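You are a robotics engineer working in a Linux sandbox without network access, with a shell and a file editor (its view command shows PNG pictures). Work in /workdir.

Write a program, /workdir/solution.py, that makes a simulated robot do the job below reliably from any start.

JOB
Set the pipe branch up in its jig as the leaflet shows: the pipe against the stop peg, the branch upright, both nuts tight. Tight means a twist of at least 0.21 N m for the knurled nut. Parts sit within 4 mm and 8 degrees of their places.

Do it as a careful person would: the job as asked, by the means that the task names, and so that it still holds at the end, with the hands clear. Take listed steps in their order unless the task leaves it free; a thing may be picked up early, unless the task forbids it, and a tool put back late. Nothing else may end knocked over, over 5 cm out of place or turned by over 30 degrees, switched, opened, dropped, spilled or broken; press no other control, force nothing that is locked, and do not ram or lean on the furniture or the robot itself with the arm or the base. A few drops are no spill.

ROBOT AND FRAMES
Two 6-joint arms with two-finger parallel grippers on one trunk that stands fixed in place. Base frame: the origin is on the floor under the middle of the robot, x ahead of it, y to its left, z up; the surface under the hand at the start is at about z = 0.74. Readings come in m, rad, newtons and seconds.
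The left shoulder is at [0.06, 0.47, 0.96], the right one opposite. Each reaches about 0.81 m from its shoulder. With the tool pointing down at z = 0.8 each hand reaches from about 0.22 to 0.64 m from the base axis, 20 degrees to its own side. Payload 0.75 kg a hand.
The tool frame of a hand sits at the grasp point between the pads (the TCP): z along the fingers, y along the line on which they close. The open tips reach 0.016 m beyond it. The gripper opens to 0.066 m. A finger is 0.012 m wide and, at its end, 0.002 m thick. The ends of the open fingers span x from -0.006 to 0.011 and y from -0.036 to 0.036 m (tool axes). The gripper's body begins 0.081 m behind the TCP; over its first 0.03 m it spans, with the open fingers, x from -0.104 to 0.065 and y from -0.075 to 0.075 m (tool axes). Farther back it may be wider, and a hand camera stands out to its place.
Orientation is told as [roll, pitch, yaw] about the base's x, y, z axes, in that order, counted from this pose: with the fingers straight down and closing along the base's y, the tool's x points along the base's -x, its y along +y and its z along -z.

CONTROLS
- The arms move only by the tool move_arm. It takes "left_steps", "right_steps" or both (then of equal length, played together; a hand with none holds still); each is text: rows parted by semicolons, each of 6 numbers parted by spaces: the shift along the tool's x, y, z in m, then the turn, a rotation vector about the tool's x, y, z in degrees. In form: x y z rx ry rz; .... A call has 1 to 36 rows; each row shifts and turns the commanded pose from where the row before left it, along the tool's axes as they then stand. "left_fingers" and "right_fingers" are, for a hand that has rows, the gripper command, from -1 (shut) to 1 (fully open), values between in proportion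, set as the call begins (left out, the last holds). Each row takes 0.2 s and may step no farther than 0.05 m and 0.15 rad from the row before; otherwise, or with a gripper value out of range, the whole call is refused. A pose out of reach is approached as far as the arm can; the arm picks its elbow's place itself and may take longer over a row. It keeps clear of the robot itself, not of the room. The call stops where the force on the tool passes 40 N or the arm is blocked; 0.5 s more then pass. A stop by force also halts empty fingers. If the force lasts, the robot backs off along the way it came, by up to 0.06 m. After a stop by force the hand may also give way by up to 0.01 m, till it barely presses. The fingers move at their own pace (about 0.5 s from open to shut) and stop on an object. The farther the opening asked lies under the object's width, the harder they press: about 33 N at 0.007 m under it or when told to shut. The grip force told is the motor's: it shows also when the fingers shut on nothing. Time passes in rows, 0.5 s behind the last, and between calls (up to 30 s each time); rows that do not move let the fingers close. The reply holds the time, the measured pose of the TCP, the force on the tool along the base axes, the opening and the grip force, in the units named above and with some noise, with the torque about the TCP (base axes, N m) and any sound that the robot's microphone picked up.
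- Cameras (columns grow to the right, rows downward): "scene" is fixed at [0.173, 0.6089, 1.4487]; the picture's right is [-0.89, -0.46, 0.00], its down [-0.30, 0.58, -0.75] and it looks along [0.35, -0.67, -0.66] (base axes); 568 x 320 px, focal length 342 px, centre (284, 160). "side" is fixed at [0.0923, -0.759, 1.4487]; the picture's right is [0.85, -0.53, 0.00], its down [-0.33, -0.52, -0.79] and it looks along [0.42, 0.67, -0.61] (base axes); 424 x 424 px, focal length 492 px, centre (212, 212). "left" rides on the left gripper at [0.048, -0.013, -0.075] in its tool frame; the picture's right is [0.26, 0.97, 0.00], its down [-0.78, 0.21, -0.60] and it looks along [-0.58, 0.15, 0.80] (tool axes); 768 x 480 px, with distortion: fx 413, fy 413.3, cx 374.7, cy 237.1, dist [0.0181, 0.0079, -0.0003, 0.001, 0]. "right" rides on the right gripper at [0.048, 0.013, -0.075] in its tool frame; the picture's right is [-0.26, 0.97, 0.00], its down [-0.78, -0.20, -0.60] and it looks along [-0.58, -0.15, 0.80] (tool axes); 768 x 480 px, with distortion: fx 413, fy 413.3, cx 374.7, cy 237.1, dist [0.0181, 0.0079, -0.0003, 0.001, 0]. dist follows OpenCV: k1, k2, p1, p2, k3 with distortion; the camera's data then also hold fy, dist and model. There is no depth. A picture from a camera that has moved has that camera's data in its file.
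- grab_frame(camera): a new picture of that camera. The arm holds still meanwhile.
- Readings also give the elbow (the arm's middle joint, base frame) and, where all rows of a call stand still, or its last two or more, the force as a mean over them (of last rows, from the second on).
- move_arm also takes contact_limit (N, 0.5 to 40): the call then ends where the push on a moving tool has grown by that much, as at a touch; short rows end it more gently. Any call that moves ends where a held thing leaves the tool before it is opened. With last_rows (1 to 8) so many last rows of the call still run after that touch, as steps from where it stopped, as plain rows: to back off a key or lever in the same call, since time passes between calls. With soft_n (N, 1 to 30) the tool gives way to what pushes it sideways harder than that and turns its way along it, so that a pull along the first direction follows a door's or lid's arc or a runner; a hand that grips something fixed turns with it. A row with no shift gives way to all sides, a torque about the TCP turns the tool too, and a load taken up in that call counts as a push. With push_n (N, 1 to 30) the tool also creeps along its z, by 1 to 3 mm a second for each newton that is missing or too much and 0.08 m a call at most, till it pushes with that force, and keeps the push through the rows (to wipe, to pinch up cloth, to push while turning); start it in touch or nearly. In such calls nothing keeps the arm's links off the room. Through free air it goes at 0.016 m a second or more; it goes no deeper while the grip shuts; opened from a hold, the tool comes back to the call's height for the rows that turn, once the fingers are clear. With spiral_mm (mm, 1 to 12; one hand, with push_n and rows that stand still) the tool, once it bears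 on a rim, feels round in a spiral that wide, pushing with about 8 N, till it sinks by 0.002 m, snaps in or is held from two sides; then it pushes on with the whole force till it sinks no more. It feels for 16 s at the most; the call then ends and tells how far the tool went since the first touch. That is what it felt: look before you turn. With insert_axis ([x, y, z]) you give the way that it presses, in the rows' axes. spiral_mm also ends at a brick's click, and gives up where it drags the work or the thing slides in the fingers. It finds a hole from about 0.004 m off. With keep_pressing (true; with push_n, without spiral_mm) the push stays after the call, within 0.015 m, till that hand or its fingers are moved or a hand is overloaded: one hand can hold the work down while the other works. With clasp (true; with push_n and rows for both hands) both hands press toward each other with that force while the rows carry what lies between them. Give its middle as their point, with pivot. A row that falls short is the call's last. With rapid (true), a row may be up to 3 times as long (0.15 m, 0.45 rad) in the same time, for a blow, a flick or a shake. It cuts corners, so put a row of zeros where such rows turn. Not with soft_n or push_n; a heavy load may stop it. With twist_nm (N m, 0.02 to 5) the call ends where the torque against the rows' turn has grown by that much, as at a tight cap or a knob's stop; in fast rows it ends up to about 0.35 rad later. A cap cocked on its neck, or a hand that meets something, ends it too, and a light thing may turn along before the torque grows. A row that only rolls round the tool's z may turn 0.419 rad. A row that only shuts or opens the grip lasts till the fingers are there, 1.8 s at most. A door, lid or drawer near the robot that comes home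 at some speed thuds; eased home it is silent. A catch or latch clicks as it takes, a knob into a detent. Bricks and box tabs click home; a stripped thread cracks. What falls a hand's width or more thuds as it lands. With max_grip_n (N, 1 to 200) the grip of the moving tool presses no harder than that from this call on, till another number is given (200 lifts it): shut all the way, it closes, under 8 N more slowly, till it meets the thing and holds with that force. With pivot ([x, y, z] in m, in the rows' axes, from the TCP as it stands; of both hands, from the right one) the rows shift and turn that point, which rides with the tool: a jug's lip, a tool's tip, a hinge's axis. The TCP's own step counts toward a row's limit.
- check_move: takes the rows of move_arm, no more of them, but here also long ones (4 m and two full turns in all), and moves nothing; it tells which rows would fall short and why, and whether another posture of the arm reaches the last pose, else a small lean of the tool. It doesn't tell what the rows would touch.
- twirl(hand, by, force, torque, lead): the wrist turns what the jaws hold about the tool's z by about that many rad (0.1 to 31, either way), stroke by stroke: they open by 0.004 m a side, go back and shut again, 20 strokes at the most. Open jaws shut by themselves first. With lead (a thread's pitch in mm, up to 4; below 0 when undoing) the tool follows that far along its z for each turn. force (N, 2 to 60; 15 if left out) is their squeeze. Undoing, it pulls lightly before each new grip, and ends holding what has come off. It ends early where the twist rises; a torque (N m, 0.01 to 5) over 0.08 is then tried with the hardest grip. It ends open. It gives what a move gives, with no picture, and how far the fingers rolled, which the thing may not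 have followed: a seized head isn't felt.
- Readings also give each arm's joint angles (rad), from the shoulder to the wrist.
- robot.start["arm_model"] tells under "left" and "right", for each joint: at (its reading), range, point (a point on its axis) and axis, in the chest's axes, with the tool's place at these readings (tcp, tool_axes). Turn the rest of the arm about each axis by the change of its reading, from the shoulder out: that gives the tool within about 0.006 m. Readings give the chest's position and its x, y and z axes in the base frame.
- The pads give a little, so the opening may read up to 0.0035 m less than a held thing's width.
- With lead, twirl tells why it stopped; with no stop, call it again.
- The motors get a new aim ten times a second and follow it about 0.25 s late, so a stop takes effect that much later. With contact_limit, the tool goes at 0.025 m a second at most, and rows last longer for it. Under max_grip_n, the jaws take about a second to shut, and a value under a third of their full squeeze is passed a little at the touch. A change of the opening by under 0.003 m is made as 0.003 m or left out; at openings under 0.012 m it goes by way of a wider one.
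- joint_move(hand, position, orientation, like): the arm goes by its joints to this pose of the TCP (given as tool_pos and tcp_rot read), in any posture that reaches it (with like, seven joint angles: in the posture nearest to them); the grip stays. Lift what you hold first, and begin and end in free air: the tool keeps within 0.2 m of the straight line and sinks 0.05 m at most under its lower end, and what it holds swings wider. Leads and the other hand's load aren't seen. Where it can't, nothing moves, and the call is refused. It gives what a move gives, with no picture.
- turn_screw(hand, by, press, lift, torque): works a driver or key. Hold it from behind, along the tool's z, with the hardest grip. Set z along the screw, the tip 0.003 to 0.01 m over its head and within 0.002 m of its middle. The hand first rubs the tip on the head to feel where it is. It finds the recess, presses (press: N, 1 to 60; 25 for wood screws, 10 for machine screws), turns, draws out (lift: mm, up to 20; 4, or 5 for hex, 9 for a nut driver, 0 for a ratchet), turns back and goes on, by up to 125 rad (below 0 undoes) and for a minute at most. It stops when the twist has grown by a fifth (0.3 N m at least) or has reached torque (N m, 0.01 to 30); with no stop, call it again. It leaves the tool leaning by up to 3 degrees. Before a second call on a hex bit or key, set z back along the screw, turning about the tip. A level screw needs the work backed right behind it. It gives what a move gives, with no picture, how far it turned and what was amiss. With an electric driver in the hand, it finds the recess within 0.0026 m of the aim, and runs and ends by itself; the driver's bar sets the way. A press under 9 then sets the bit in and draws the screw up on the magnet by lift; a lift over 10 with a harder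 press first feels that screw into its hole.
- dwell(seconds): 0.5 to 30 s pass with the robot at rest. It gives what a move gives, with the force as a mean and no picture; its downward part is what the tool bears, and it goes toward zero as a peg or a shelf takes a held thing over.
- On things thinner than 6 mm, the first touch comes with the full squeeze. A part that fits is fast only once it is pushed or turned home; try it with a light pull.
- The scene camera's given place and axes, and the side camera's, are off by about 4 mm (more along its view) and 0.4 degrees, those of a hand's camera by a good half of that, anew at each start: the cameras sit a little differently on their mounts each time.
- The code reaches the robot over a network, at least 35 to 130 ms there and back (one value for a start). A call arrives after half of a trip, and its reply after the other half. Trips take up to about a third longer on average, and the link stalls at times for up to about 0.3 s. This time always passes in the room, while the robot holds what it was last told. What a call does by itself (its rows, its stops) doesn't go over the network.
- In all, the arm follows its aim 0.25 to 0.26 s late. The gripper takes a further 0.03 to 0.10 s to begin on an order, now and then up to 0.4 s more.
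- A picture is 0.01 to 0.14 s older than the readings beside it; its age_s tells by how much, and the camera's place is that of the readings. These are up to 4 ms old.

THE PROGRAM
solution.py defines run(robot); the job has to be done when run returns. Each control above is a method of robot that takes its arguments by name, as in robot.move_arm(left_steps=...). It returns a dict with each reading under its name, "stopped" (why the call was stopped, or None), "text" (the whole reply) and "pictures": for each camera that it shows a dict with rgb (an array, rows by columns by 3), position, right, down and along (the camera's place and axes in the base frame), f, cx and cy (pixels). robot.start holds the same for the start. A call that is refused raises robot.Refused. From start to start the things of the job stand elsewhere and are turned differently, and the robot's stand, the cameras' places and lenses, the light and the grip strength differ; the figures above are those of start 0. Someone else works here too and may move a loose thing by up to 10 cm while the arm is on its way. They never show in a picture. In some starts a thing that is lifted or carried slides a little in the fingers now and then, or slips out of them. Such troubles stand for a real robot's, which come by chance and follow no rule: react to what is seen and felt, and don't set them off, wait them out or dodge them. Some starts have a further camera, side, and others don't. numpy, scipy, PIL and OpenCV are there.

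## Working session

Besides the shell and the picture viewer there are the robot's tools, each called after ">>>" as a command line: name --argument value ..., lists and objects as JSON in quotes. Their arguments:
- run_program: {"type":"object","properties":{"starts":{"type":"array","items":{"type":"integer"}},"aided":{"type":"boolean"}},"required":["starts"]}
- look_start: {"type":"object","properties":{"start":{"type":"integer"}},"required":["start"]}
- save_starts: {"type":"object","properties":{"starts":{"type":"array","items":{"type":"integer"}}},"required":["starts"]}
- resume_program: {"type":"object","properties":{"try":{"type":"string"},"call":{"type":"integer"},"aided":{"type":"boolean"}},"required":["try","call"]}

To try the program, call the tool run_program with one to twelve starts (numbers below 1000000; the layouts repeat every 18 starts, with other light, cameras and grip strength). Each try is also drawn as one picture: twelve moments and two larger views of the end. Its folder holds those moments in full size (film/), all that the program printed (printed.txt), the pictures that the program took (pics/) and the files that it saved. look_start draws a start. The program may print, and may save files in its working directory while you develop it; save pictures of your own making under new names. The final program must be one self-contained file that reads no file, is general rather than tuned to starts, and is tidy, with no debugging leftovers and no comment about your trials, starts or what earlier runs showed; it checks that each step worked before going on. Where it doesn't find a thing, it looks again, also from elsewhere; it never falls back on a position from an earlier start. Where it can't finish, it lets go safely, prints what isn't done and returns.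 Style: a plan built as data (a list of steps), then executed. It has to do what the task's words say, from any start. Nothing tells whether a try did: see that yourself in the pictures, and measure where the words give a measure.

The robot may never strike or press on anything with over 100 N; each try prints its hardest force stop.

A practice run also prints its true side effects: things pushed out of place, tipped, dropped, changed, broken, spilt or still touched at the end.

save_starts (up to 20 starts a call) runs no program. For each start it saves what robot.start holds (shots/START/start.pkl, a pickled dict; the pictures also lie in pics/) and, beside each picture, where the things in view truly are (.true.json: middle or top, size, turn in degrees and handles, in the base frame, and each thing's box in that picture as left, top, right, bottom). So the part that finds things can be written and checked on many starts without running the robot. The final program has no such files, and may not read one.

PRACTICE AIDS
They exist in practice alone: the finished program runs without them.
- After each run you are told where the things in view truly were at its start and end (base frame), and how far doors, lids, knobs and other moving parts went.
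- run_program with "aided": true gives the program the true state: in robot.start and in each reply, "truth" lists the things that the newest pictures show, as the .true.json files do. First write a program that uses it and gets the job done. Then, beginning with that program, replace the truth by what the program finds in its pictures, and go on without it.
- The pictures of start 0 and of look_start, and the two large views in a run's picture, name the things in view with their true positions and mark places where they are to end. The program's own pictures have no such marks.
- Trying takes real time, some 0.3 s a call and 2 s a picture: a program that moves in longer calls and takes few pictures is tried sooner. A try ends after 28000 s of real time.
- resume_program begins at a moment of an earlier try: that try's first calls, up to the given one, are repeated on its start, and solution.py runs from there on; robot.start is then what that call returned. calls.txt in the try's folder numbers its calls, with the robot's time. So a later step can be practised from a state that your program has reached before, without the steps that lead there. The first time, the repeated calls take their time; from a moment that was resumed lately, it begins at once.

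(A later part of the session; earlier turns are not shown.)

```bash
cd /workdir; cat src/80_work.py
```

```text
# ---------------------------------------------------------------- handling parts

PITCH = 1.25 * MM
TIGHT = 0.26        # the twist in N m, beyond the arm's own friction, that a nut has to withstand ...
STALLS = 3          # ... under so many fresh grips
# How far a held part may have slid in the fingers, in mm and degrees: hardly, a little, a long way.
SLIDES = [([0.5, 0.1, 0.5], [0.3, 1, 0.3]), ([3, 0.3, 3], [2, 6, 2]), ([8, 0.4, 8], [3, 16, 3])]


@dataclass
class Step:
    """One part of the leaflet: its place on the jig, and how it goes there."""
    name: str
    kind: Kind
    place: np.ndarray
    entry: float = 0        # from how far above its landing it is guided, in mm
    on: str = None          # the loose part that guides it
    landing: tuple = (0, 0, 0)      # where it is set down, in mm from its place
    finish: str = None      # what is done with it there before the hand lets go
    sweeps: tuple = (0,)    # see Halt; the longest first


def built_up(steps):
    return Ground.of_bodies([(step.kind.shape, step.place) for step in steps])


class Fitter(Bench):
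    """Takes parts from the table to their places."""

    def __init__(self, robot, plan):
        super().__init__(robot)
        self.steps = {step.name: step for step in plan}
        self.parts = {step.name: Part(step.kind, self.belief) for step in plan}

    def seat(self, step):
        """A step's place, moved with the mouth of the part that guides it."""
        if not step.on or self.parts[step.on] not in self.fitted:
            return step.place
        mouth = step.place[:3, 3] + step.entry * MM * UP
        moved = carry(self.parts[step.on].at @ inverse(self.steps[step.on].place), mouth * UP)
        return shift(*(moved - mouth) * [1, 1, 0]) @ step.place

    # planning

    def resting_places(self, step, around):
        """Halts at which a part can be put down to take it by another grip or with the other hand."""
        kind, ground = step.kind, around.plus(self.jig)
        if kind is PIPE:
            return [Halt(at_mm(*step.landing) @ step.place @ roll, self.jig, around, 0.03) for roll in ROLLS[1:]]
        spots = table_grid(FRONT, 0.02).reshape(-1, 2)
        free = cv2.distanceTransform((ground.heights < 4 * MM).astype(np.uint8), cv2.DIST_L2, 5) * CELL
        room = np.minimum(free[Ground.cells(spots)], 0.09)
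        middle = carry(self.base.value, (0.36, 0, 0))[:2]
        halts = []
        for wanted in (middle, middle + (-0.04, -0.12), middle + (-0.04, 0.12)):
            spot = spots[(np.linalg.norm(spots - wanted, axis=1) - 3 * room).argmin()]
            for number, rest in enumerate(kind.rests):
                centred = shift(*-carry(rest, kind.shape.middle)[:2]) @ rest
                turned = 1 if kind.round and lean(rest) % np.pi < 0.1 else 12
                for at in shift(*spot) @ turns(turned) @ centred:
                    if ground.depth(carry(at, kind.shape.skin), 15 * MM) < 2 * MM:
                        halts.append(Halt(at, self.jig, around, cost=0.5 + 2 * (number > 0)))
        return halts

    def surroundings(self, part, views):
        near = Ground.of_views(views, self.bodies() + [part.body], top=0.06)
        sunk = min(carry(part.at, part.kind.shape.skin)[:, 2].min(), 0)
        return Halt(shift(z=-sunk) @ part.at, self.jig, self.clutter.without(part.body).plus(near))

    def choose(self, part, step, start, shunned, direct=True):
        """The next transfer on a part's way to its place."""
        rise, seen = (step.entry + step.landing[2]) * MM + 0.03, self.clutter.without(part.body)
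        ends = [Halt(self.seat(step), self.jig, seen, rise, sweep, rank) for rank, sweep in enumerate(step.sweeps)]
        if self.threaded(part, step):
            return first_transfer(self.arms, part.kind, ends[-1], ends)
        transfer = first_transfer(self.arms, part.kind, start, ends, (), shunned, direct)
        if transfer is None or transfer.cost > TRANSFER + 1:
            between = self.resting_places(step, start.seen)
            transfer = first_transfer(self.arms, part.kind, start, ends, between, shunned, direct)
        return transfer

    def hemmed_in(self, step):
        """Whether a step's part stands where the parts that go in before it would bar the way to it."""
        built = self.jig.plus(built_up(takewhile(lambda other: other is not step, self.steps.values())))
        for lead in self.leads(step.kind, self.overview, self.work_area, step.kind.rests[:1])[:1]:
            seen = self.clutter.without((step.kind.shape, lead))
            now, later = (min(Halt(lead, jig, seen).grip_costs(arm, step.kind).min() for arm in self.arms)
                          for jig in (self.jig, built))
            return later > now + 3
        return False

    # picking up

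    def glance(self, arm, part):
        """Looks once more at a part that the hand is nearing."""
        self.belief.fade(part.guess, 1, lying_doubt(part.kind, part.at, 0.2))
        if not self.look(arm, part)[0].good:
            raise Trouble(f"the {part.kind.name} is no longer where it was")

    def swivel(self, part, start):
        """Pushes one end of a long part that no grip suits, so that it points more at the nearer shoulder."""
        arm = min(self.arms, key=lambda a: np.linalg.norm(a.outwards(part.at[:3, 3])))
        cost, hand, way = best_push(arm, part.kind, start)
        if part.kind not in (STRAP, VEE) or np.isinf(cost):
            raise Trouble(f"no hand can take the {part.kind.name} to its place")
        self.travel(arm, shift(z=0.035) @ hand @ shift(z=-0.02), 0.03)
        self.glance(arm, part)
        hand = shift(*(part.at - start.at)[:2, 3]) @ hand
        arm.set_fingers(0)
        arm.hover(hand, 8 * MM)
        arm.creep(hand, TIP[:3, 3], 1.5 * MM)
        arm.glide(way @ hand, pace=0.003)
        arm.glide(shift(z=0.01) @ arm.hand @ shift(z=-0.04))
        self.clutter = self.clutter.without(part.body)

    def pick(self, part, transfer):
        arm, grip = transfer.arm, transfer.grip
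        self.travel(arm, part.at @ grip @ shift(z=-STAND_OFF), opening_for(transfer.width))
        self.glance(arm, part)
        arm.glide(part.at @ grip @ shift(z=-0.03))
        self.glance(arm, part)
        hand = part.at @ grip
        arm.hover(hand, 6 * MM)
        arm.creep(hand, PINCH[:3, 3], 1.1 * MM)
        slip = step_of(inverse(arm.hand @ PINCH) @ hand @ PINCH) * [1, 0, 1, 0, 1, 0]
        arm.width = transfer.width
        arm.set_fingers(0)
        if not arm.gripping:
            raise Trouble(f"the fingers did not close on the {part.kind.name}")
        self.clutter = self.clutter.without(part.body)
        held = PINCH @ nudge(slip) @ inverse(grip @ PINCH)
        unsure = doubt([1.2, 0.4, 1.2], [1.5, 2.5, 1.5], inverse(held) @ PINCH)
        self.belief.reset(part.guess, held, unsure)
        part.holder, arm.load = arm, part
        arm.glide(shift(z=transfer.start.rise) @ arm.hand, pace=0.01)
        self.check_load(arm)

    def sees_load(self, arm, *others):
        """Learns anew how the part sits in the fingers, where it may have slid, and where other parts are."""
        part = arm.load
        pinch = inverse(part.guess.value) @ PINCH
        for other in others:
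            self.belief.fade(other.guess, 1, doubt([1, 1, 0.2], 1.5))
        for millimetres, degrees in (*SLIDES, SLIDES[-1]):
            self.belief.fade(part.guess, 1, doubt(millimetres, degrees, pinch))
            if self.look(arm, *others, part)[-1].plain:
                return True
        return False

    def check_load(self, arm, *others):
        if not (arm.gripping and self.sees_load(arm, *others)):
            raise Trouble(f"the {arm.load.kind.name} is not to be seen in the fingers")

    # putting down

    def engaged(self, arm, goal, entry):
        """The pose of the hand at which its load has just begun to engage on its way to a goal."""
        return shift(z=entry - MM) @ goal @ inverse(arm.load.guess.value)

    def bring(self, arm, goal, entry, base=()):
        """Brings the load to just above where it begins to engage; goal() is the pose at which it is to end."""
        self.travel(arm, shift(z=0.03) @ self.engaged(arm, goal(), entry))
        self.check_load(arm, *base)
        arm.hover(self.engaged(arm, goal(), entry), 12 * MM)
        self.check_load(arm, *base)
        arm.creep(self.engaged(arm, goal(), entry), arm.load.guess.value[:3, 3], (0.6 if entry else 1.2) * MM, 3.5 * MM)

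    def sink(self, arm, goal, entry, firmly=False):
        """Lowers the load till it bears; where it hangs above its goal, stirs it to find the way in."""
        shifts, stirs = 3 * firmly, [2, 3, 4, 5][:2 + 2 * firmly]
        for _ in range(60):
            foot, height = arm.load.guess.value[:3, 3], (arm.load.at - goal)[2, 3]
            aside, _, turns = arm.miss(self.engaged(arm, goal, entry), foot)
            guided, bearing = height < entry - 2.5 * MM, arm.force[2] > LIGHT
            if not arm.gripping or height < -6 * MM or (bearing and height < 2 * MM):
                return
            if guided and arm.force[2] < (FIRM if firmly else 1.5 * LIGHT):
                arm.push(foot, -np.clip(height, 2 * MM, 4 * MM) * UP, ALL_JOINTS)
            elif not guided and not bearing:
                arm.inch(0.7 * turns * (aside > 0.7 * MM) + arm.dip(2 * MM))
            elif not guided and shifts and aside > 0.5 * MM:
                shifts -= 1
                arm.inch(turns)
            elif stirs and (guided or firmly):
                arm.stir(foot, stirs.pop(0) * MM)
            else:
                return
            if arm.force[2] > 1.5 * LIGHT and (arm.load.at - goal)[2, 3] > 2 * MM:
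                self.sees_load(arm)

    def ease(self, arm):
        """Takes the push off what the hand bears on."""
        if arm.lag[2] < 2 * MM:
            arm.inch(arm.dip(arm.lag[2] - 4 * MM))

    def unload(self, arm):
        part = arm.load
        if part:
            self.belief.reset(part.guess, part.at, doubt(1.2, 2))
            part.holder = arm.load = None

    def let_go(self, arm):
        """Opens the fingers as far as there is room, and backs off."""
        self.ease(arm)
        self.unload(arm)
        ground, opening = self.jig.plus(self.clutter), opening_for(arm.width)
        wider = min(opening + 12 * MM, WIDEST)
        if ground.depth(carry(arm.hand, finger_points(wider)), 3 * MM) < -MM:
            opening = wider
        arm.set_fingers(max(opening, min(arm.opening + 10 * MM, WIDEST)))
        arm.glide(arm.hand @ shift(z=-0.03), pace=0.006)
        arm.glide(shift(z=0.01) @ arm.hand @ shift(z=-0.03))

    def set_down(self, arm, goal):
        part = arm.load
        self.bring(arm, lambda: goal, 0)
        self.sink(arm, goal, 0)
        self.let_go(arm)
        if goal[2, 3] < PIPE_AXIS * MM / 2:
            self.clutter = self.clutter.plus(Ground.of_bodies([part.body]))

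    def insert(self, part, step, transfer):
        arm, entry = transfer.arm, step.entry * MM
        twin = inverse(transfer.end.at) @ transfer.goal
        base = [self.parts[step.on]] if step.on else []

        def goal():
            sight = unit((arm.hand @ arm.mount.value)[:3, 2] * [1, 1, 0])
            return shift(*farther * MM * sight) @ at_mm(*step.landing) @ self.seat(step) @ twin

        # A single camera errs most along its line of sight, so later tries aim a little to either side on it.
        for farther in (0, 0, 0.8, -0.8, 1.5, -1.5):
            self.bring(arm, goal, entry, base)
            self.sink(arm, goal(), entry, firmly=entry > 0 and not base)
            self.check_load(arm)
            height = (part.at - goal())[2, 3]
            if height < np.clip(0.4 * entry, 3 * MM, 6 * MM):
                break
            arm.glide(shift(z=entry + 0.02 - height) @ arm.hand, pace=0.004)
        else:
            raise Trouble(f"the {step.name} does not go into its place")
        if step.finish:
            getattr(self, step.finish)(part, step, transfer)
        self.let_go(arm)

    # finishing touches

    def slide(self, part, step, transfer):
        """Slides the load from its landing towards its place till it stops there."""
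        way, stalled = -unit(np.array(step.landing, float)), 0
        for _ in range(20):
            before = part.at[:3, 3]
            transfer.arm.push(PINCH[:3, 3], 1.2 * MM * way)
            stalled = stalled + 1 if (part.at[:3, 3] - before) @ way < 0.3 * MM else 0
            ahead = (step.place - part.at)[:3, 3] @ way
            if ahead < -0.3 * MM or (stalled >= 3 and ahead < 0.5 * MM):
                return

    def plumb(self, part, step, transfer):
        """Moves the load, and with it the loose parts under it, into the line of its place."""
        self.ease(transfer.arm)
        for _ in range(6):
            aside = (step.place - part.at)[:3, 3] * [1, 1, 0]
            if np.linalg.norm(aside) < 0.9 * MM:
                return
            transfer.arm.push(part.guess.value[:3, 3], 0.7 * unit(aside) * min(np.linalg.norm(aside), 2 * MM))

    def screw(self, part, step, transfer):
        """Turns a nut down its stud, stroke by stroke, till fresh grips can no longer turn it."""
        arm, axis = transfer.arm, step.place[:3, 3]
        stroke = -2 * np.pi * transfer.end.sweep / len(part.kind.twins)
        height, angle, stalls, running = part.at[2, 3] - axis[2], 0.0, 0, []
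        self.ease(arm)
        self.unload(arm)
        for count in range(int(14 * MM / PITCH * 2 * np.pi / -stroke)):
            hand = shift(z=height) @ transfer.goal @ transfer.grip
            arm.check(arm.circle(hand, axis, angle, 0, opening_for(transfer.width)))
            if count % 4 == 0 or angle > 0.9 * stroke:
                self.belief.reset(part.guess, shift(z=height) @ step.place, doubt([0.3, 0.3, 1.5], [1, 1, 0]))
                if self.look(arm, part)[0].good:
                    height = max(part.at[2, 3] - axis[2], 0)
            if stalls == STALLS:
                return
            arm.creep(hand, PINCH[:3, 3], 2.5 * MM)
            seated = height < 1.5 * MM
            stopped = arm.circle(shift(z=-1.5 * MM) @ hand, axis, 0, max(stroke, -0.6) if stalls else stroke, 0,
                                 0.005 if seated else 0.015, twist_nm=TIGHT)
            if not arm.gripping:
                break
            angle = heading(arm.hand @ inverse(hand))
            height = max(height + PITCH * angle / (2 * np.pi), 0)
            running += [] if stopped else [arm.moment[2]]
            stalls += seated and ("torque" in stopped if stopped else running[-1] > np.median(running) + 0.85 * TIGHT)
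        raise Trouble(f"the {step.name} does not screw down")

    def threaded(self, part, step):
        """Whether a nut has caught its thread."""
        off = (part.at - step.place)[:3, 3]
        return step.finish == "screw" and np.hypot(*off[:2]) < 3 * MM and abs(off[2]) < (step.landing[2] + 3) * MM

    def screw_on(self, part, step, transfer):
        """Takes a fresh hold of a nut that is on its thread, and goes on screwing."""
        arm = transfer.arm
        hand = shift(z=(part.at - step.place)[2, 3]) @ transfer.goal @ transfer.grip
        self.travel(arm, hand @ shift(z=-STAND_OFF), opening_for(transfer.width))
        self.glance(arm, part)
        arm.width = transfer.width
        arm.glide(hand @ shift(z=-0.012), pace=0.008)
        self.screw(part, step, transfer)
        self.let_go(arm)

    # one step of the leaflet

    def in_place(self, part, step, share=1.0):
        distance, angle = part.kind.misfit(part.at, step.place)
        return distance < share * 3.2 * MM and angle < share * 6.5 * DEG

    def sits(self, part, step):
        """Looks whether a part is in its place, from two more sides where that is not plain."""
        if self.look(self.active, part)[0].good and self.in_place(part, step, 0.7):
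            return True
        views = self.study(self.seat(step)[:3, 3], 0.24)
        return any(self.identify(part, views, at) for at in (self.seat(step), part.at)) and self.in_place(part, step)

    def free_hand(self, origin):
        """Frees the working hand after trouble; what it still holds goes back to where it was picked up."""
        arm = self.active
        with suppress(Trouble):
            arm.set_fingers(None)
        for _ in range(2):
            with suppress(Trouble):
                if arm.load and arm.gripping:
                    arm.glide(shift(z=0.03) @ arm.hand, pace=0.006)
                    return self.set_down(arm, origin)
        with suppress(Trouble):
            if arm.load and arm.gripping:
                self.sink(arm, shift(z=origin[2, 3] - arm.load.at[2, 3]) @ arm.load.at, 0)
        with suppress(Trouble):
            self.let_go(arm)

    def advance(self, part, step, shunned, early):
        """Takes a part one stage on its way; tells whether that was the last."""
        start = self.surroundings(part, self.find(part))
        transfer = self.choose(part, step, start, shunned, not early)
        if transfer is None:
            self.swivel(part, start)
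            return False
        origin = part.at
        try:
            if self.threaded(part, step):
                self.screw_on(part, step, transfer)
            elif transfer.final:
                self.pick(part, transfer)
                self.insert(part, step, transfer)
            else:
                self.pick(part, transfer)
                self.set_down(transfer.arm, transfer.goal)
        except Trouble:
            shunned.append(origin @ transfer.grip)
            self.free_hand(origin)
            raise
        return early or transfer.final

    def do(self, step, early=False):
        """Puts a step's part in its place, or, early, only where it can be had later."""
        part, shunned, trouble = self.parts[step.name], [], f"the {step.name} does not stay in its place"
        for _ in range(14):
            try:
                if not self.advance(part, step, shunned, early):
                    continue
                if early:
                    return
                if self.sits(part, step):
                    self.fitted.append(part)
                    self.jig = self.jig.plus(built_up([step]))
                    return
            except Trouble as error:
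                trouble = error
        raise GiveUp(trouble)

    def review(self):
        """Looks the work over; returns the names of the steps whose parts are not in their places."""
        fitted = {name: part for name, part in self.parts.items() if part in self.fitted}
        views = self.study(PIPE_AXIS * MM * UP, 0.33) if fitted else []
        for part in fitted.values():
            self.belief.fade(part.guess, 1, doubt(1.5, 2))
            for view in views:
                view.resume().check_part(part, self.bodies(but=part), 2)
        return [name for name, step in self.steps.items()
                if name not in fitted or not self.in_place(fitted[name], step, 1.2)]

    def withdraw(self):
        """Takes both hands clear of the work."""
        for arm in self.arms:
            for _ in range(3):
                with suppress(Trouble):
                    self.park(arm)
                    break
```

```bash
cd /workdir; cat src/60_plan.py src/70_bench.py
```

```text
# ---------------------------------------------------------------- choosing grips

STAND_OFF = 0.07        # how far the hand stands back from a grip when it looks
TRANSFER = 4.0          # the cost of picking a part up and putting it down


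def opening_for(width):
    return min(width + 14 * MM, WIDEST)


def placed(poses, points):
    return points @ np.swapaxes(poses[:, :3, :3], 1, 2) + poses[:, None, :3, 3]


def crowding(hands, opening, known, seen):
    """The cost of the hand's nearness to known bodies and to whatever else was seen; infinite for a clash."""
    fingers, body = placed(hands, finger_points(opening)), placed(hands, HAND_POINTS)
    clash = (known.depth(fingers, 3 * MM) > -1.2 * MM) | (known.depth(body, 9 * MM) > -5 * MM)
    cost = np.where(clash, np.inf, 0)
    for ground, points, margin, above, weight in ((known, fingers, 6, 1, 1), (known, body, 21, 20, 1.5),
                                                  (seen, fingers, 0, 0, 3), (seen, fingers, 6, 0, 1),
                                                  (seen, body, 9, 5, 3), (seen, body, 21, 20, 1)):
        cost += weight * np.clip((ground.depth(points, margin * MM) / MM + above) / (above + 10), 0, 1.5)
    return cost


def hand_costs(arm, hands, opening, known, seen, rise, back=STAND_OFF):
    """What it costs to grip with the hand at each pose, from where it also has to rise and back off."""
    cost = np.full(len(hands), np.inf)
    tilt, roll = np.arccos(np.clip(-hands[:, 2, 2], -1, 1)), np.abs(np.arcsin(np.clip(hands[:, 2, 1], -1, 1)))
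    open_ = np.flatnonzero((tilt < 58 * DEG) & (roll < 36 * DEG))
    hands = hands[open_]
    room = np.min([arm.room(h) for h in (hands, hands @ shift(z=-back), shift(z=rise) @ hands)], axis=0)
    open_, hands, room = open_[room > 0], hands[room > 0], room[room > 0]
    if len(open_):
        cost[open_] = ((tilt[open_] / (40 * DEG)) ** 2 + (roll[open_] / (22 * DEG)) ** 2
                       + 2 * np.clip(1 - room / 0.25, 0, 1) ** 2 + 0.15 * np.abs(arm.joints_for(hands)[:, 5])
                       + crowding(hands, opening, known, seen))
    return cost


@dataclass
class Halt:
    """A pose at which a part may be picked up or put down, and what is round it."""
    at: np.ndarray
    known: Ground
    seen: Ground
    rise: float = 0.04
    sweep: int = 0          # through how many twins the hand has to turn on from there, clockwise
    cost: float = 0.0

    def grip_costs(self, arm, kind):
        """Costs by twin and grip."""
        hands = self.at @ kind.twins[:, None] @ kind.grips

        def costs(*clearances):
            out = np.empty(hands.shape[:2])
            for width in set(kind.widths):
                these = kind.widths == width
                out[:, these] = hand_costs(arm, hands[:, these].reshape(-1, 4, 4), opening_for(width), self.known,
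                                           self.seen, *clearances).reshape(len(hands), -1)
            return out

        turning = costs(0.01, 0) if self.sweep else None
        worst = np.max([costs(self.rise)] + [np.roll(turning, k + 1, axis=0) for k in range(self.sweep)], axis=0)
        return worst + kind.costs / 2 + self.cost


@dataclass
class Transfer:
    """One arm takes a part by a grip, given in the part's frame, from one halt to another, where it lies at goal."""
    arm: Arm
    grip: np.ndarray
    width: float
    start: Halt
    end: Halt
    goal: np.ndarray
    cost: float
    final: bool


def first_transfer(arms, kind, start, ends, between=(), shunned=(), direct=True):
    """The first move of the cheapest way from the halt start to one of the halts ends; None if there is no way."""
    halts, count = [*ends, *between], len(ends)
    taking = np.array([start.grip_costs(arm, kind) for arm in arms])
    giving = np.array([[halt.grip_costs(arm, kind) for arm in arms] for halt in halts], np.float32)
    for hand in shunned:
        apart = np.abs(start.at @ kind.twins[:, None] @ kind.grips - hand)
        taking += 2 * ((apart[..., :3, :3].max((2, 3)) < 0.3) & (apart[..., :3, 3].max(2) < 8 * MM))
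    costs = giving.min(2)
    remaining = np.where(np.arange(len(halts)) < count, 0, np.inf)
    for _ in range(6):
        onward = (remaining[:, None, None] + costs).min(0)
        remaining[count:] = TRANSFER + (costs[count:] + onward).min((1, 2), initial=np.inf)
    remaining[:count] = 0 if direct else np.inf
    total = taking.min(1) + costs + remaining[:, None, None]
    if np.isinf(total.min()):
        return None
    halt, arm, grip = np.unravel_index(total.argmin(), total.shape)
    taken, given = (kind.twins[c[arm, :, grip].argmin()] for c in (taking, giving[halt]))
    return Transfer(arms[arm], taken @ kind.grips[grip], kind.widths[grip], start, halts[halt],
                    halts[halt].at @ given @ inverse(taken), float(total.min()), final=halt < count)


def best_push(arm, kind, start):
    """The cost, the first pose of the shut hand and the shift of a push that turns a long part outwards."""
    out, (length, width) = arm.outwards(start.at[:3, 3]), kind.shape.box[1, :2]
    along, aside = (start.at[:3, k] * np.sign(start.at[:3, k] @ out) * [1, 1, 0] for k in (0, 1))
    poses = np.array([at_mm(z=1.8 + 5.3 * np.sin(t)) @ rot_z(np.arctan2(out[1], out[0]) + b) @ rot_y(-t) @ TOOL_DOWN
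                      for t, b in np.array(list(product(range(0, 50, 3), range(-40, 41, 10)))) * DEG]) @ inverse(TIP)
    pushes = []
    for end, depth in product((1, -1), (30, 20)):
        hands = shift(*start.at[:3, 3] * [1, 1, 0] + end * (0.7 * length * along - (width + 12 * MM) * aside)) @ poses
        way = shift(*end * (depth + 7) * MM * aside)
        costs = sum(hand_costs(arm, h, 0, start.known, start.seen, 0.02) for h in (hands, way @ hands))
        costs -= 4 * end * hands[:, :3, 2] @ aside + 0.3 * depth
        pushes.append((costs.min(), hands[costs.argmin()], way))
    return min(pushes, key=lambda push: push[0])


# ---------------------------------------------------------------- the bench: getting about and finding things

TABLE_HEIGHT = 0.74
# Points of the table, in the base frame, that the left hand looks at; the right takes their mirror images.
SURVEY = [(0.36, 0.2), (0.33, 0.0), (0.55, 0.0), (0.62, 0.2), (0.58, 0.42), (0.42, 0.45), (0.28, 0.38)]
SIGHT = unit(np.array([0, -0.27, 1]))       # a line of sight that the fingers leave free, in the camera's frame
CLEAR_OF_TRUNK = 0.24
FRONT = np.array([[-0.24, -0.3], [-0.1, 0.3]])      # the strip before the jig where parts are handed over


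class GiveUp(Exception):
    """The job cannot be finished."""


class Part:
    """A part, and what is believed of its pose: in the world, or in the hand that holds it."""

    def __init__(self, kind, belief):
        self.kind, self.guess = kind, belief.add(np.eye(4), doubt(1, 1))
        self.holder = None
        self.found = False

    @property
    def at(self):
        return self.guess.value if self.holder is None else self.holder.hand @ self.guess.value

    @property
    def body(self):
        return self.kind.shape, self.at


def lying_doubt(kind, at, scale=1.0):
    """How far a part that was spotted by its colour may be from that pose; off the table it may also lean."""
    if kind is PIPE:
        return scale ** 2 * doubt([5, 3, 5], [10, 3, 2])
    level = inverse(at) @ shift(*carry(at, kind.shape.middle))
    if carry(at, kind.shape.skin)[:, 2].min() > 8 * MM:
        return scale ** 2 * doubt(3, [5, 5, 7], level)
    return scale ** 2 * doubt([3, 3, 1], [0.7, 0.7, 7], level)


class Bench:
    """Both arms, and what they have seen of the table."""

    def __init__(self, robot):
        self.robot, self.belief = robot, Belief()
        self.base = self.belief.add(shift(-0.5, 0.02, -TABLE_HEIGHT), doubt([50, 60, 3], [0.3, 0.3, 2]))
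        self.arms = [Arm(robot, name, self.belief, self.base) for name in ("right", "left")]
        self.active = None
        self.fitted = []            # the parts that sit in the jig
        self.overview = []          # the views of the last survey
        self.spent = []             # (kind, place) of leads from it that have been followed
        self.claimed = []           # the bodies of the parts that were found in it
        self.clutter = Ground.of_bodies([])
        self.jig = Ground.of_bodies(self.bodies())

    def bodies(self, but=None):
        return [(JIG, np.eye(4))] + [part.body for part in self.fitted if part is not but]

    # getting about

    def park(self, arm):
        home = self.base.value @ shift(*arm.shoulder[:2], 1.1) @ shift(0.2) @ TOOL_DOWN
        self.go(arm, home)

    def use(self, arm):
        if self.active not in (None, arm):
            self.park(self.active)
        self.active = arm

    def travel(self, arm, goal, fingers=None):
        self.use(arm)
        self.go(arm, goal, fingers)

    def go(self, arm, goal, fingers=None):
        """Takes the hand to a pose by the lowest way that is clear."""
        ground = self.clutter.plus(self.jig)
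        points = [HAND_POINTS, finger_points(arm.opening)]
        if arm.load:
            points.append(carry(arm.load.guess.value, some(arm.load.kind.shape.skin, 150)))
        end = arm.joints_for(goal)
        if np.isnan(end).any():
            raise Trouble("the place is out of reach")
        ways = []
        for height, reach in ((0, 1), (0.1, 0.58), (0.14, 0.57), (0.18, 0.55), (0.24, 0.48), (0.32, 0.35)):
            stops = [q for q in (self.raised(arm, h, height, reach) for h in (arm.hand, goal))
                     if height and not np.isnan(q).any()] + [end]
            hands = np.array([arm.hand_at(q) for q in (arm.joints, *arm.path_through(stops))])
            swept = placed(hands, np.vstack(points))
            depth = np.array([ground.depth(swept, margin * MM) for margin in (0, 9, 18)])
            gone = np.r_[0, np.cumsum(np.linalg.norm(np.diff(hands[:, :3, 3], axis=0), axis=1))]
            allowed = np.maximum(depth[:, :1] - 0.4 * gone, depth[:, -1:] - 0.4 * (gone[-1] - gone))
            ways.append(((depth - np.maximum(allowed, -0.03)).max(), stops))
            if ways[-1][0] < 4 * MM:
                break
        arm.swing(min(ways, key=lambda way: way[0])[1], fingers=fingers)

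    def raised(self, arm, hand, height, reach):
        """The joints with the hand at least so high and its wrist at most so far from the shoulder."""
        hand = shift(z=max(height - hand[2, 3], 0)) @ hand
        out = carry(hand, -HAND * UP) - carry(self.base.value, arm.shoulder)
        excess = np.hypot(*out[:2]) - np.sqrt(max(reach ** 2 - out[2] ** 2, 0.04))
        return arm.joints_for(shift(*-max(excess, 0) * unit(out[:2])) @ hand)

    # looking

    def snap(self, arm):
        return View(arm, self.robot.grab_frame(camera=arm.name)["pictures"][arm.name])

    def look(self, arm, *parts):
        """Takes a picture and learns from the jig and from these parts; returns their fits."""
        view = self.snap(arm)
        others = [part for part in (*self.fitted, arm.load, *parts) if part]
        view.check_jig([part.body for part in dict.fromkeys(others)])
        return [view.check_part(part, [(JIG, np.eye(4))] + [p.body for p in dict.fromkeys(others) if p is not part], 3)
                for part in parts]

    def viewpoint(self, arm, target, distance, tilt, aside):
        """The pose, nearest to a wanted tilt and bearing, from which the camera looks at a point."""
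        spot = carry(arm.mount.value, distance * SIGHT)
        bearing = np.arctan2(*arm.outwards(target)[1::-1])
        choices = np.array(list(product(np.arange(-20, 60, 4), np.arange(-80, 81, 10)))) * DEG
        hands = np.array([shift(*target) @ rot_z(bearing + b) @ rot_y(-t) @ TOOL_DOWN @ shift(*-spot)
                          for t, b in choices])
        points = placed(hands, np.vstack([HAND_POINTS, finger_points(WIDEST)]))
        cost = (np.abs(choices - [tilt, aside]) @ [1, 0.6] + 10 * (arm.room(hands) < 0.04)
                + 10 * (self.jig.depth(points, 21 * MM) > -0.025)
                + 10 * np.clip(self.clutter.depth(points, 21 * MM) + 0.025, 0, 0.2))
        return hands[cost.argmin()], cost.min()

    def overlook(self, arm, target, distance, tilt, aside):
        hand, cost = self.viewpoint(arm, target, distance, tilt, aside)
        if cost > 10:
            return []
        try:
            self.travel(arm, hand, WIDEST)
        except Trouble:
            return []
        view = self.snap(arm)
        view.check_mount()
        return [view]

    def study(self, target, distance, tilt=10 * DEG, asides=(-35 * DEG, 35 * DEG)):
        """Views of a point from several sides, by the arm that is best placed."""
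        arm = min(self.arms, key=lambda a: sum(self.viewpoint(a, target, distance, tilt, b)[1] for b in asides)
                  - 0.5 * (a is self.active))
        views = []
        for aside in asides:
            for view in self.overlook(arm, target, distance, tilt, aside):
                view.check_jig([part.body for part in self.fitted])
                views.append(view)
        return views

    def calibrate(self, views):
        """Learns from views of the jig where one arm's camera truly is; tells whether they then agree."""
        screens = [part.body for part in self.fitted]
        covers = [plate_step(view.resume())[1] for view in views]
        views = [views[k] for k in np.argsort(covers)[::-1] if covers[k] > 0.25]
        unsure = self.belief.cov.copy()
        for view in views:
            if view.resume().discover_jig(plate_step(view)[0]).good:
                view.check_jig(screens)
        self.belief.cov = unsure
        return sum(view.resume().check_jig(screens).good for view in views) >= max(2, 0.6 * len(views))

    def survey(self, aside=0.0):
        """Looks the whole table over with both hands; tells whether both have found their bearings."""
        self.overview, self.spent, self.claimed = [], [], []
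        for arm in sorted(self.arms, key=lambda a: a is not self.active):
            targets = carry(self.base.value, [(x, -arm.sign * y, TABLE_HEIGHT) for x, y in SURVEY])
            views = [view for target in targets for view in self.overlook(arm, target, 0.43, -20 * DEG, aside)]
            if not arm.calibrated:
                arm.wood = wood_colour(views)
                arm.calibrated = self.calibrate(views)
            self.overview += views
        for view in self.overview:
            view.resume().check_jig([part.body for part in self.fitted], 3)
        self.clutter = Ground.of_views(self.overview, self.bodies())
        return all(arm.calibrated for arm in self.arms)

    # finding parts

    @property
    def work_area(self):
        return np.maximum(WORK_AREA, [self.base.value[0, 3] + CLEAR_OF_TRUNK, -1])

    def leads(self, kind, views, area, rests, claimed=()):
        """Likely poses of a kind of part, the best first."""
        stain = Stain(views, kind.tint, [*claimed, *(part.body for part in self.fitted)])
        found = [lead for rest in rests for lead in likely_poses(stain, kind, rest, area, 10)]
        return [at for score, at in sorted(found, key=lambda lead: -lead[0]) if score > 0.3]

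    def identify(self, part, views, at, scale=1.0):
        """Fits a part to the views near a pose, telling its lookalikes apart; tells whether it is there."""
        kind, screens = part.kind, self.bodies()

        def settle(at, scale):
            self.belief.reset(part.guess, at, lying_doubt(kind, at, scale))
            return [view.resume().check_part(part, screens, 2) for view in views]

        fits = settle(at, scale)
        if len(kind.lookalikes) > 1:
            poses = part.at @ kind.lookalikes
            scores = [sum(view.try_pose(kind.shape, p, lying_doubt(kind, p, 0.7), screens).score for view in views)
                      for p in poses]
            fits = settle(poses[np.argmax(scores)], 0.7)
        fits = [found for found in fits if found.count >= 20]
        return bool(fits) and np.average([f.support for f in fits], weights=[f.count for f in fits]) > 0.42

    def inspect(self, part, lead):
        """Looks closely at a lead; returns the views if they show the part."""
        kind = part.kind
        middle = carry(lead, kind.shape.middle)
        views = self.study(middle, 0.26)
        area = middle[:2] + np.array([[-0.03], [0.03]])
        rest = shift(*-lead[:2, 3]) @ lead
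        for at in ([lead, *self.leads(kind, views, area, [rest])[:2]] if views else []):
            if self.identify(part, views, at):
                return views
        return None

    def unfollowed(self, kind, rests):
        """The best leads from the last survey that have not been followed yet."""
        followed = len(self.spent)
        for lead in self.leads(kind, self.overview, self.work_area, rests, self.claimed):
            place = lead[:3, 3]
            if len(self.spent) < followed + 3 and not any(k is kind and np.linalg.norm(place - other) < 0.02
                                                          for k, other in self.spent):
                self.spent.append((kind, place))
                yield lead

    def search(self, part):
        """Leads from ever wider searches."""
        kind = part.kind
        if not part.found:
            yield from self.unfollowed(kind, kind.rests[:1])
        else:
            last = part.at
            yield last
            middle = carry(last, kind.shape.middle) * [1, 1, 0]
            views = self.study(middle, 0.38, -10 * DEG, np.array([-45, 0, 45]) * DEG)
            yield from self.leads(kind, views, middle[:2] + np.array([[-0.16], [0.16]]), kind.rests)[:3]
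            yield from self.leads(kind, views, JIG.box[:, :2], at_mm(z=PLATE_TOP) @ kind.rests)[:2]
        for aside in (0, 35 * DEG):
            self.survey(aside)
            yield from self.unfollowed(kind, kind.rests)

    def find(self, part):
        """Locates a loose part; returns close views of it."""
        for lead in self.search(part):
            views = self.inspect(part, lead)
            if views:
                if not part.found:
                    self.claimed.append(part.body)
                part.found = True
                return views
        raise GiveUp(f"no {part.kind.name} is to be seen")
```

```bash
cd /workdir; cat src/45_view.py src/50_search.py src/90_run.py src/18_hand.py src/25_belief.py
```

```text
# ---------------------------------------------------------------- looking

FIT_TRUST = 0.4     # neighbouring edge points share their errors


class View:
    """A picture from a hand's camera, with the posture in which it was taken."""

    def __init__(self, arm, data):
        self.arm, self.opening = arm, arm.opening
        self.picture = Picture(data)
        self.joints = arm.backward(self.picture.told @ inverse(arm.told_mount))
        self.picture.cover(finger_hulls(arm.opening), inverse(arm.mount.value))
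        self.resume()

    def resume(self):
        """Makes this the view that the belief about the arm speaks of."""
        self.arm.arrive(self.joints)
        self.camera = self.arm.hand @ self.arm.mount.value
        return self

    def links(self, place):
        """How the errors of the arm make a thing at this place in the world seem to move."""
        arm, back = self.arm, inverse(place)
        joints = self.joints + arm.offsets.value
        tool = arm.base.value @ arm.forward(joints)
        return [(arm.base, -adjoint(back @ arm.base.value)),
                (arm.offsets, -adjoint(back @ tool) @ arm.jacobian(joints)),
                (arm.slack, -adjoint(back @ tool @ arm.slack.value)),
                (arm.mount, -adjoint(back @ self.camera))]

    def match(self, shape, seen_at, spread, screens=(), tries=1):
        """Fits a shape within a spread, from other starts too while the fit is poor."""
        back = inverse(self.camera)
        screens = [(other, back @ at) for other, at in screens]
        rng = np.random.default_rng(tries)
        best = fit(self.picture, shape, seen_at, spread, screens)
        for _ in range(tries - 1):
            if best.support > 0.5:
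                break
            start = rng.multivariate_normal(np.zeros(6), spread, check_valid="ignore")
            best = max(best, fit(self.picture, shape, seen_at, spread, screens, start), key=lambda f: f.score)
        return best

    def learn(self, links, found, plainly=False):
        if found.plain if plainly else found.good:
            self.arm.belief.learn(links, FIT_TRUST * found.info, FIT_TRUST * found.pull)
            self.camera = self.arm.hand @ self.arm.mount.value
        return found

    def check_mount(self):
        """Learns from the fingers' edges how the camera sits on the hand."""
        mount = self.arm.mount
        links = [(mount, -adjoint(mount.value))]
        hulls, self.picture.fingers = self.picture.fingers, []
        found = self.match(finger_tips(self.opening), inverse(mount.value), self.arm.belief.spread(links))
        self.picture.fingers = hulls
        return self.learn(links, found)

    def check_jig(self, screens=(), tries=1):
        """Learns from the jig where the camera is."""
        links = self.links(np.eye(4))
        return self.learn(links, self.match(JIG, inverse(self.camera), self.arm.belief.spread(links), screens, tries))

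    def discover_jig(self, start):
        """Moves the guesses by a first, long step to the jig, without growing surer of them."""
        belief = self.arm.belief
        unsure, links = belief.cov, self.links(np.eye(4))
        found = self.learn(links, fit(self.picture, JIG, inverse(self.camera), belief.spread(links), start=start))
        belief.cov = unsure
        return found

    def check_part(self, part, screens=(), tries=1):
        """Learns where a part is, on the table or in this hand."""
        if part is self.arm.load:
            seen_at = inverse(self.arm.mount.value) @ part.guess.value
            links = [(part.guess, np.eye(6)), (self.arm.mount, -adjoint(inverse(seen_at)))]
        else:
            seen_at = inverse(self.camera) @ part.at
            links = [(part.guess, np.eye(6)), *self.links(part.at)]
        found = self.match(part.kind.shape, seen_at, self.arm.belief.spread(links), screens, tries)
        return self.learn(links, found, plainly=part is self.arm.load)

    def try_pose(self, shape, at, spread, screens=()):
        """Fits a shape near a pose and learns nothing."""
        return self.match(shape, inverse(self.camera) @ at, spread + self.arm.belief.spread(self.links(at)), screens)


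# ---------------------------------------------------------------- finding things by their colour

# Colours are told against the table's wood, as Picture.colours gives them.
HUES = {"wood": (0, 0), "orange": (0.56, -0.55), "red": (0.9, 0.28), "grey": (-0.16, 0.3), "brass": (0.07, -0.42),
        "blue": (-0.6, 0.74), "brown": (0.15, -0.06)}
TINTS = {"orange": ("orange", -3, 3), "red": ("red", -3, 3), "brass": ("brass", -3, 3), "blue": ("blue", -3, 3),
         "grey": ("grey", -3, 0.25), "dark": ("grey", -3, -0.2), "light": ("grey", -0.55, 3), "wood": ("wood", -3, 3)}
WORK_AREA = np.array([[-0.27, -0.54], [0.33, 0.48]])


def wood_colour(views):
    colours = np.vstack([v.picture.colours[::4, ::4][v.picture.open_view[::4, ::4] > 0] for v in views])
    return np.median(colours[(colours[:, 0] - colours[:, 1] > 0.25) & (colours[:, 2] > 3.7)], axis=0)


def tinted(view, tint):
    """How far each pixel of a view has a tint."""
    hue, darkest, lightest = TINTS[tint]
    colours = view.picture.colours - view.arm.wood.astype(np.float32)
    near = {name: 1 / ((colours[..., 0] - a) ** 2 + (colours[..., 1] - b) ** 2 + 0.003) ** 3
            for name, (a, b) in HUES.items()}
    shade = np.clip(np.minimum(colours[..., 2] - darkest, lightest - colours[..., 2]) / 0.3 + 0.5, 0, 1)
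    return near[hue] / sum(near.values()) * shade


class Stain:
    """How much of a tint a set of views shows at points of the world, but for known bodies."""

    def __init__(self, views, tint, known=(), trim=1):
        self.views, self.masks = views, []
        for view in views:
            seen = view.picture.open_view.copy()
            for shape, at in known:
                pixels = view.picture.project(carry(inverse(view.camera) @ at, shape.skin))
                if pixels.min() > -1e4:
                    outline = cv2.convexHull(np.rint(pixels).astype(np.int32))
                    cv2.fillConvexPoly(seen, outline, 0)
                    cv2.polylines(seen, [outline], True, 0, 9)
            mask = cv2.erode(tinted(view, tint), np.ones((trim, trim), np.uint8))
            self.masks.append(np.dstack([mask * seen, seen]).astype(np.float32))

    def counts(self, points):
        """For each point, how many views show the tint there and how many show the point at all."""
        total = 0
        for view, mask in zip(self.views, self.masks):
            pixels = view.picture.project(carry(inverse(view.camera), points)).astype(np.float32)
            total = total + cv2.remap(mask, pixels, None, cv2.INTER_NEAREST)
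        return total[..., 0], total[..., 1]

    def share(self, points):
        showing, seen = self.counts(points)
        return showing / (seen + 0.2)


def laid(spots, points):
    """The points as they lie at each of the spots (x, y, heading)."""
    c, s = np.cos(spots[:, 2:]), np.sin(spots[:, 2:])
    x, y, z = points.T
    return np.stack([spots[:, :1] + c * x - s * y, spots[:, 1:2] + s * x + c * y, z + 0 * c], -1)


def climb(score, spots, reach, count):
    """Takes the best spots that lie apart and improves each by trial; returns them with their scores."""
    rng = np.random.default_rng(0)
    picked = []
    for spot in spots[np.argsort(-score(spots))[:300]]:
        if len(picked) < count and all(np.hypot(*(spot - other)[:2]) > 2.5 * reach[0] for other in picked):
            picked.append(spot)
    picked = np.array(picked)
    for width in (1, 0.7, 0.5, 0.3, 0.2):
        trials = picked[:, None] + width * np.vstack([np.zeros(3), rng.normal(size=(24, 3))]) * reach
        scores = score(trials.reshape(-1, 3)).reshape(len(picked), -1)
        picked = trials[np.arange(len(picked)), scores.argmax(1)]
    return picked, scores.max(1)


def plate_step(view):
    """The step that lays the jig's plate over the blue patch in a view, and how well it then covers it."""
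    stain = Stain([view], "blue")
    top = JIG.skin[np.abs(JIG.skin[:, 2] - PLATE_TOP * MM) < 1.5 * MM]
    top = some(top, 250)

    def score(spots):
        blue, seen = stain.counts(laid(spots, top))
        return (2 * blue - seen).mean(1)

    spots = np.random.default_rng(0).uniform(-1, 1, (3000, 3)) * [0.15, 0.2, 0.25]
    spots, scores = climb(score, spots, np.array([0.012, 0.012, 0.08]), 4)
    x, y, angle = spots[scores.argmax()]
    return np.array([x, y, 0, 0, 0, angle]), scores.max()


def table_grid(area, step):
    return np.stack(np.meshgrid(*(np.arange(a, b, step) for a, b in area.T), indexing="ij"), -1)


def likely_poses(stain, kind, rest, area, count):
    """Poses in the area at which the tint fills the part, resting like this, and ends round it."""
    inside, halo = some(carry(rest, kind.shape.skin), 60), carry(rest, kind.shape.halo)
    halo = some(halo[halo[:, 2] > inside[:, 2].min()], 60)

    def score(spots):
        return stain.share(laid(spots, inside)).mean(1) - stain.share(laid(spots, halo)).mean(1)

    middle = carry(rest, kind.shape.middle)
    cells = table_grid(area, 6 * MM)
    cells = some(cells[stain.share(np.dstack([cells, np.full(cells.shape[:2], middle[2])])) > 0.4], 500)
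    if not len(cells):
        return []
    headings = np.arange(1 if lean(rest) % np.pi < 0.1 and np.ptp(kind.shape.box[:, :2], axis=0).std() < MM else 12)
    spots = np.array([(*(cell - carry(rot_z(a), middle)[:2]), a) for cell in cells for a in headings * 30 * DEG])
    spots, scores = climb(score, spots, np.array([0.005, 0.005, 0.15 * (len(headings) > 1)]), count)
    return [(value, shift(x, y) @ rot_z(angle) @ rest) for (x, y, angle), value in zip(spots, scores)]


# ---------------------------------------------------------------- what stands on the table

MAP_AREA = np.array([[-0.33, -0.66], [0.45, 0.6]])
CELL = 3 * MM
CELLS = table_grid(MAP_AREA, CELL)


class Ground:
    """A map of how high things stand on the table."""

    def __init__(self, heights):
        self.heights, self.widened = heights.astype(np.float32), {}

    @staticmethod
    def cells(points):
        index = np.rint((points[..., :2] - MAP_AREA[0]) / CELL).astype(int)
        return tuple(np.clip(index[..., k], 0, CELLS.shape[k] - 1) for k in (0, 1))

    @classmethod
    def of_bodies(cls, bodies):
        heights = np.zeros(CELLS.shape[:2])
        for shape, at in bodies:
            points = carry(at, shape.skin)
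            np.maximum.at(heights, cls.cells(points), points[:, 2])
        return cls(heights)

    @classmethod
    def of_views(cls, views, known, top=0.27):
        """Whatever is not table in any view is taken to stand there, as high as that goes on."""
        bare = Stain(views, "wood", known, trim=5)
        heights = np.zeros(CELLS.shape[:2])
        standing = np.ones(heights.shape, bool)
        for z in np.r_[np.arange(0.002, 0.06, 0.005), np.arange(0.06, top, 0.015)]:
            if not standing.any():
                break
            points = np.c_[CELLS[standing], np.full(standing.sum(), z)]
            points = np.resize(points, (len(points) // 1000 + 1, 1000, 3))
            free, seen = (c.ravel()[:standing.sum()] for c in bare.counts(points))
            standing[standing] = (free < 0.5 + 0.1 * seen) & (seen > (0.5 if z < 0.1 else -1))
            heights[standing] = z
        return cls(cv2.medianBlur(heights.astype(np.float32), 3))

    def wider(self, margin):
        if margin not in self.widened:
            size = 2 * round(margin / CELL) + 1
            self.widened[margin] = cv2.dilate(self.heights, cv2.getStructuringElement(cv2.MORPH_ELLIPSE, (size, size)))
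        return self.widened[margin]

    def plus(self, other):
        return Ground(np.maximum(self.heights, other.heights))

    def without(self, body):
        return Ground(self.heights * (Ground.of_bodies([body]).wider(12 * MM) == 0))

    def depth(self, points, margin):
        """How deep the lowest of each row of points lies in the ground, widened by a margin."""
        return (self.wider(margin)[self.cells(points)] - points[..., 2]).max(-1)


# ---------------------------------------------------------------- the leaflet

STRAP_TOP = HEEL_TOP + 10.2
THREAD = 7.8        # how far above the strap a nut meets its thread
SADDLE_FOOT = PIPE_AXIS - SADDLE_AXIS
BRANCH_FOOT = SADDLE_FOOT + 17


def strap(name, y):
    return Step(name, STRAP, at_mm(STUD_X - 2.5, y, HEEL_TOP + 0.4), STUD_TOP - HEEL_TOP)


def nut(name, y):
    return Step(name, NUT, at_mm(STUD_X, y, STRAP_TOP), STUD_TOP - STRAP_TOP - THREAD, landing=(0, 0, THREAD),
                finish="screw", sweeps=(5, 4, 3, 2))


PLAN = [
    Step("right vee block", VEE, at_mm(0, -DOWEL_Y, PLATE_TOP), 15),
    Step("left vee block", VEE, at_mm(0, DOWEL_Y, PLATE_TOP), 15),
    Step("stop peg", PEG, at_mm(0, PEG_Y, PLATE_TOP - 14), 14),
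    Step("pipe", PIPE, at_mm(0, -0.5, PIPE_AXIS) @ rot_z(90 * DEG), landing=(0, 5, 0), finish="slide"),
    Step("saddle", SADDLE, at_mm(0, -0.5, SADDLE_FOOT) @ rot_z(90 * DEG), 9, on="pipe"),
    strap("right strap", -STUD_Y),
    strap("left strap", STUD_Y),
    nut("right nut", -STUD_Y),
    nut("left nut", STUD_Y),
    Step("branch pipe", BRANCH, at_mm(0, -0.5, BRANCH_FOOT), 13.6, on="saddle", finish="plumb"),
    Step("flange", FLANGE, at_mm(0, -0.5, BRANCH_FOOT + 48), 12, on="branch pipe", finish="plumb"),
]


def begin(fitter):
    """Finds the jig, and frees the parts that the work would hem in."""
    for arm in fitter.arms:
        arm.settle()
    fitter.withdraw()
    if not any(fitter.survey(aside * DEG) for aside in (0, 35, -35)):
        raise GiveUp("the jig is not in sight")
    for step in PLAN:
        if fitter.hemmed_in(step):
            with suppress(GiveUp):
                fitter.do(step, early=True)


def run(robot):
    fitter = Fitter(robot, PLAN)
    try:
        begin(fitter)
        for step in PLAN:
            fitter.do(step)
    except GiveUp as reason:
        print(f"Stopped: {reason}.")
    missing = fitter.review()
    fitter.withdraw()
    print(f"Not done: {', '.join(missing)}." if missing else "The pipe branch is set up in its jig.")


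# ---------------------------------------------------------------- the hand

WIDEST = 66 * MM
PINCH = at_mm(3.0, 0, 9.5)      # the middle of what the pads grip, in the tool frame
TIP = at_mm(4.2, 0, 15.8)       # the end of the shut fingers


def finger_tips(opening):
    """The ends of both fingers, with the edges that the hand's camera sees sharply."""
    corners = [(9.2, 0, 15.8), (-0.8, 0, 15.8), (9.2, 1.7, 15.8), (-0.8, 1.7, 15.8),
               (17, 4.4, -25), (17, 20.7, -25), (-15.2, 4, -25), (-15.2, 20.7, -25)]
    return Shape([Hull([(x, side * (y + opening / MM / 2 - 0.1), z) for x, y, z in corners],
                       [(0, 1), (0, 4), (2, 5), (1, 6)]) for side in (1, -1)])


def finger_hulls(opening):
    """Convex solids that together enclose both fingers."""
    wedge = [(x, y, 15.8) for x in (9.2, -0.8) for y in (0, 1.7)] + list(product((19.9, -20.5), (5.7, 27.7), [-40]))
    knuckle = [(18.3 + 10.3 * np.cos(a), y, -49.6 + 10.3 * np.sin(a))
               for a in np.arange(12) * np.pi / 6 for y in (5.8, 26)]
    root = list(product((-26, 21), (6, 26), (-40, -80)))
    return [Hull([(x, side * (y + opening / MM / 2), z) for x, y, z in corners])
            for side in (1, -1) for corners in (wedge, knuckle, root)]


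def box_points(xs, ys, zs, step):
    points, distance = Shape([brick(*xs, *ys, *zs)]).lattice(step * MM)
    return points[distance > -0.1 * MM]


def finger_points(opening):
    """Points on the ends of both fingers."""
    points = []
    for back in (0, 4, 8, 14, 20, 28, 36, 46, 56, 66, 78):
        share = min(back / 56, 1)
        for x, y, side in product(np.linspace(-4 - 17 * share, 9.5 + 17 * share, 3 + back // 14),
                                  (5 * share, 2 + 26 * share), (1, -1)):
            points.append((x, side * (y + opening / MM / 2), 16 - back))
    return np.array(points) * MM


# The gripper's rail, camera, bracket and wrist.
HAND_POINTS = np.vstack([box_points((-31, 28), (-75, 75), (-105, -77), 19),
                         box_points((28, 66), (-36, 36), (-105, -70), 18),
                         box_points((-104, -50), (-22, 22), (-135, -88), 23),
                         box_points((-35, 35), (-35, 35), (-200, -130), 35)])


# ---------------------------------------------------------------- what is believed

def doubt(millimetres, degrees, frame=np.eye(4)):
    """The covariance of a small step, told by its spreads in a frame."""
    sizes = np.r_[np.broadcast_to(millimetres, 3) * MM, np.broadcast_to(degrees, 3) * DEG]
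    return adjoint(frame) @ np.diag(sizes ** 2) @ adjoint(frame).T


@dataclass(eq=False)
class Guess:
    """A pose, or six joint offsets, with its place in the belief."""
    value: np.ndarray
    index: slice


class Belief:
    """A Kalman filter over the small errors of all guesses.

    A measured step depends on them through links: pairs of a guess and a 6 x 6 matrix.
    """

    def __init__(self):
        self.guesses = []
        self.cov = np.zeros((0, 0))

    def add(self, value, spread):
        guess = Guess(value, slice(len(self.cov), len(self.cov) + 6))
        self.guesses.append(guess)
        self.cov = np.pad(self.cov, (0, 6))
        self.fade(guess, 0, spread)
        return guess

    def fade(self, guess, kept, spread):
        """Keeps only a share of what is known of a guess's error, and adds new doubt."""
        self.cov[guess.index] *= kept
        self.cov[:, guess.index] *= kept
        self.cov[guess.index, guess.index] += spread

    def reset(self, guess, value, spread):
        guess.value = value
        self.fade(guess, 0, spread)

    def slope(self, links):
        out = np.zeros((6, len(self.cov)))
        for guess, matrix in links:
            out[:, guess.index] += matrix
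        return out

    def spread(self, links):
        slope = self.slope(links)
        return slope @ self.cov @ slope.T

    def learn(self, links, info, pull):
        slope = self.slope(links)
        shared = self.cov @ slope.T
        gain = shared @ np.linalg.inv(np.eye(6) + info @ slope @ shared)
        change = gain @ pull
        self.cov = self.cov - gain @ info @ shared.T
        self.cov = (self.cov + self.cov.T) / 2
        for guess in self.guesses:
            step = change[guess.index]
            guess.value = guess.value + step if guess.value.ndim == 1 else guess.value @ nudge(step)
```

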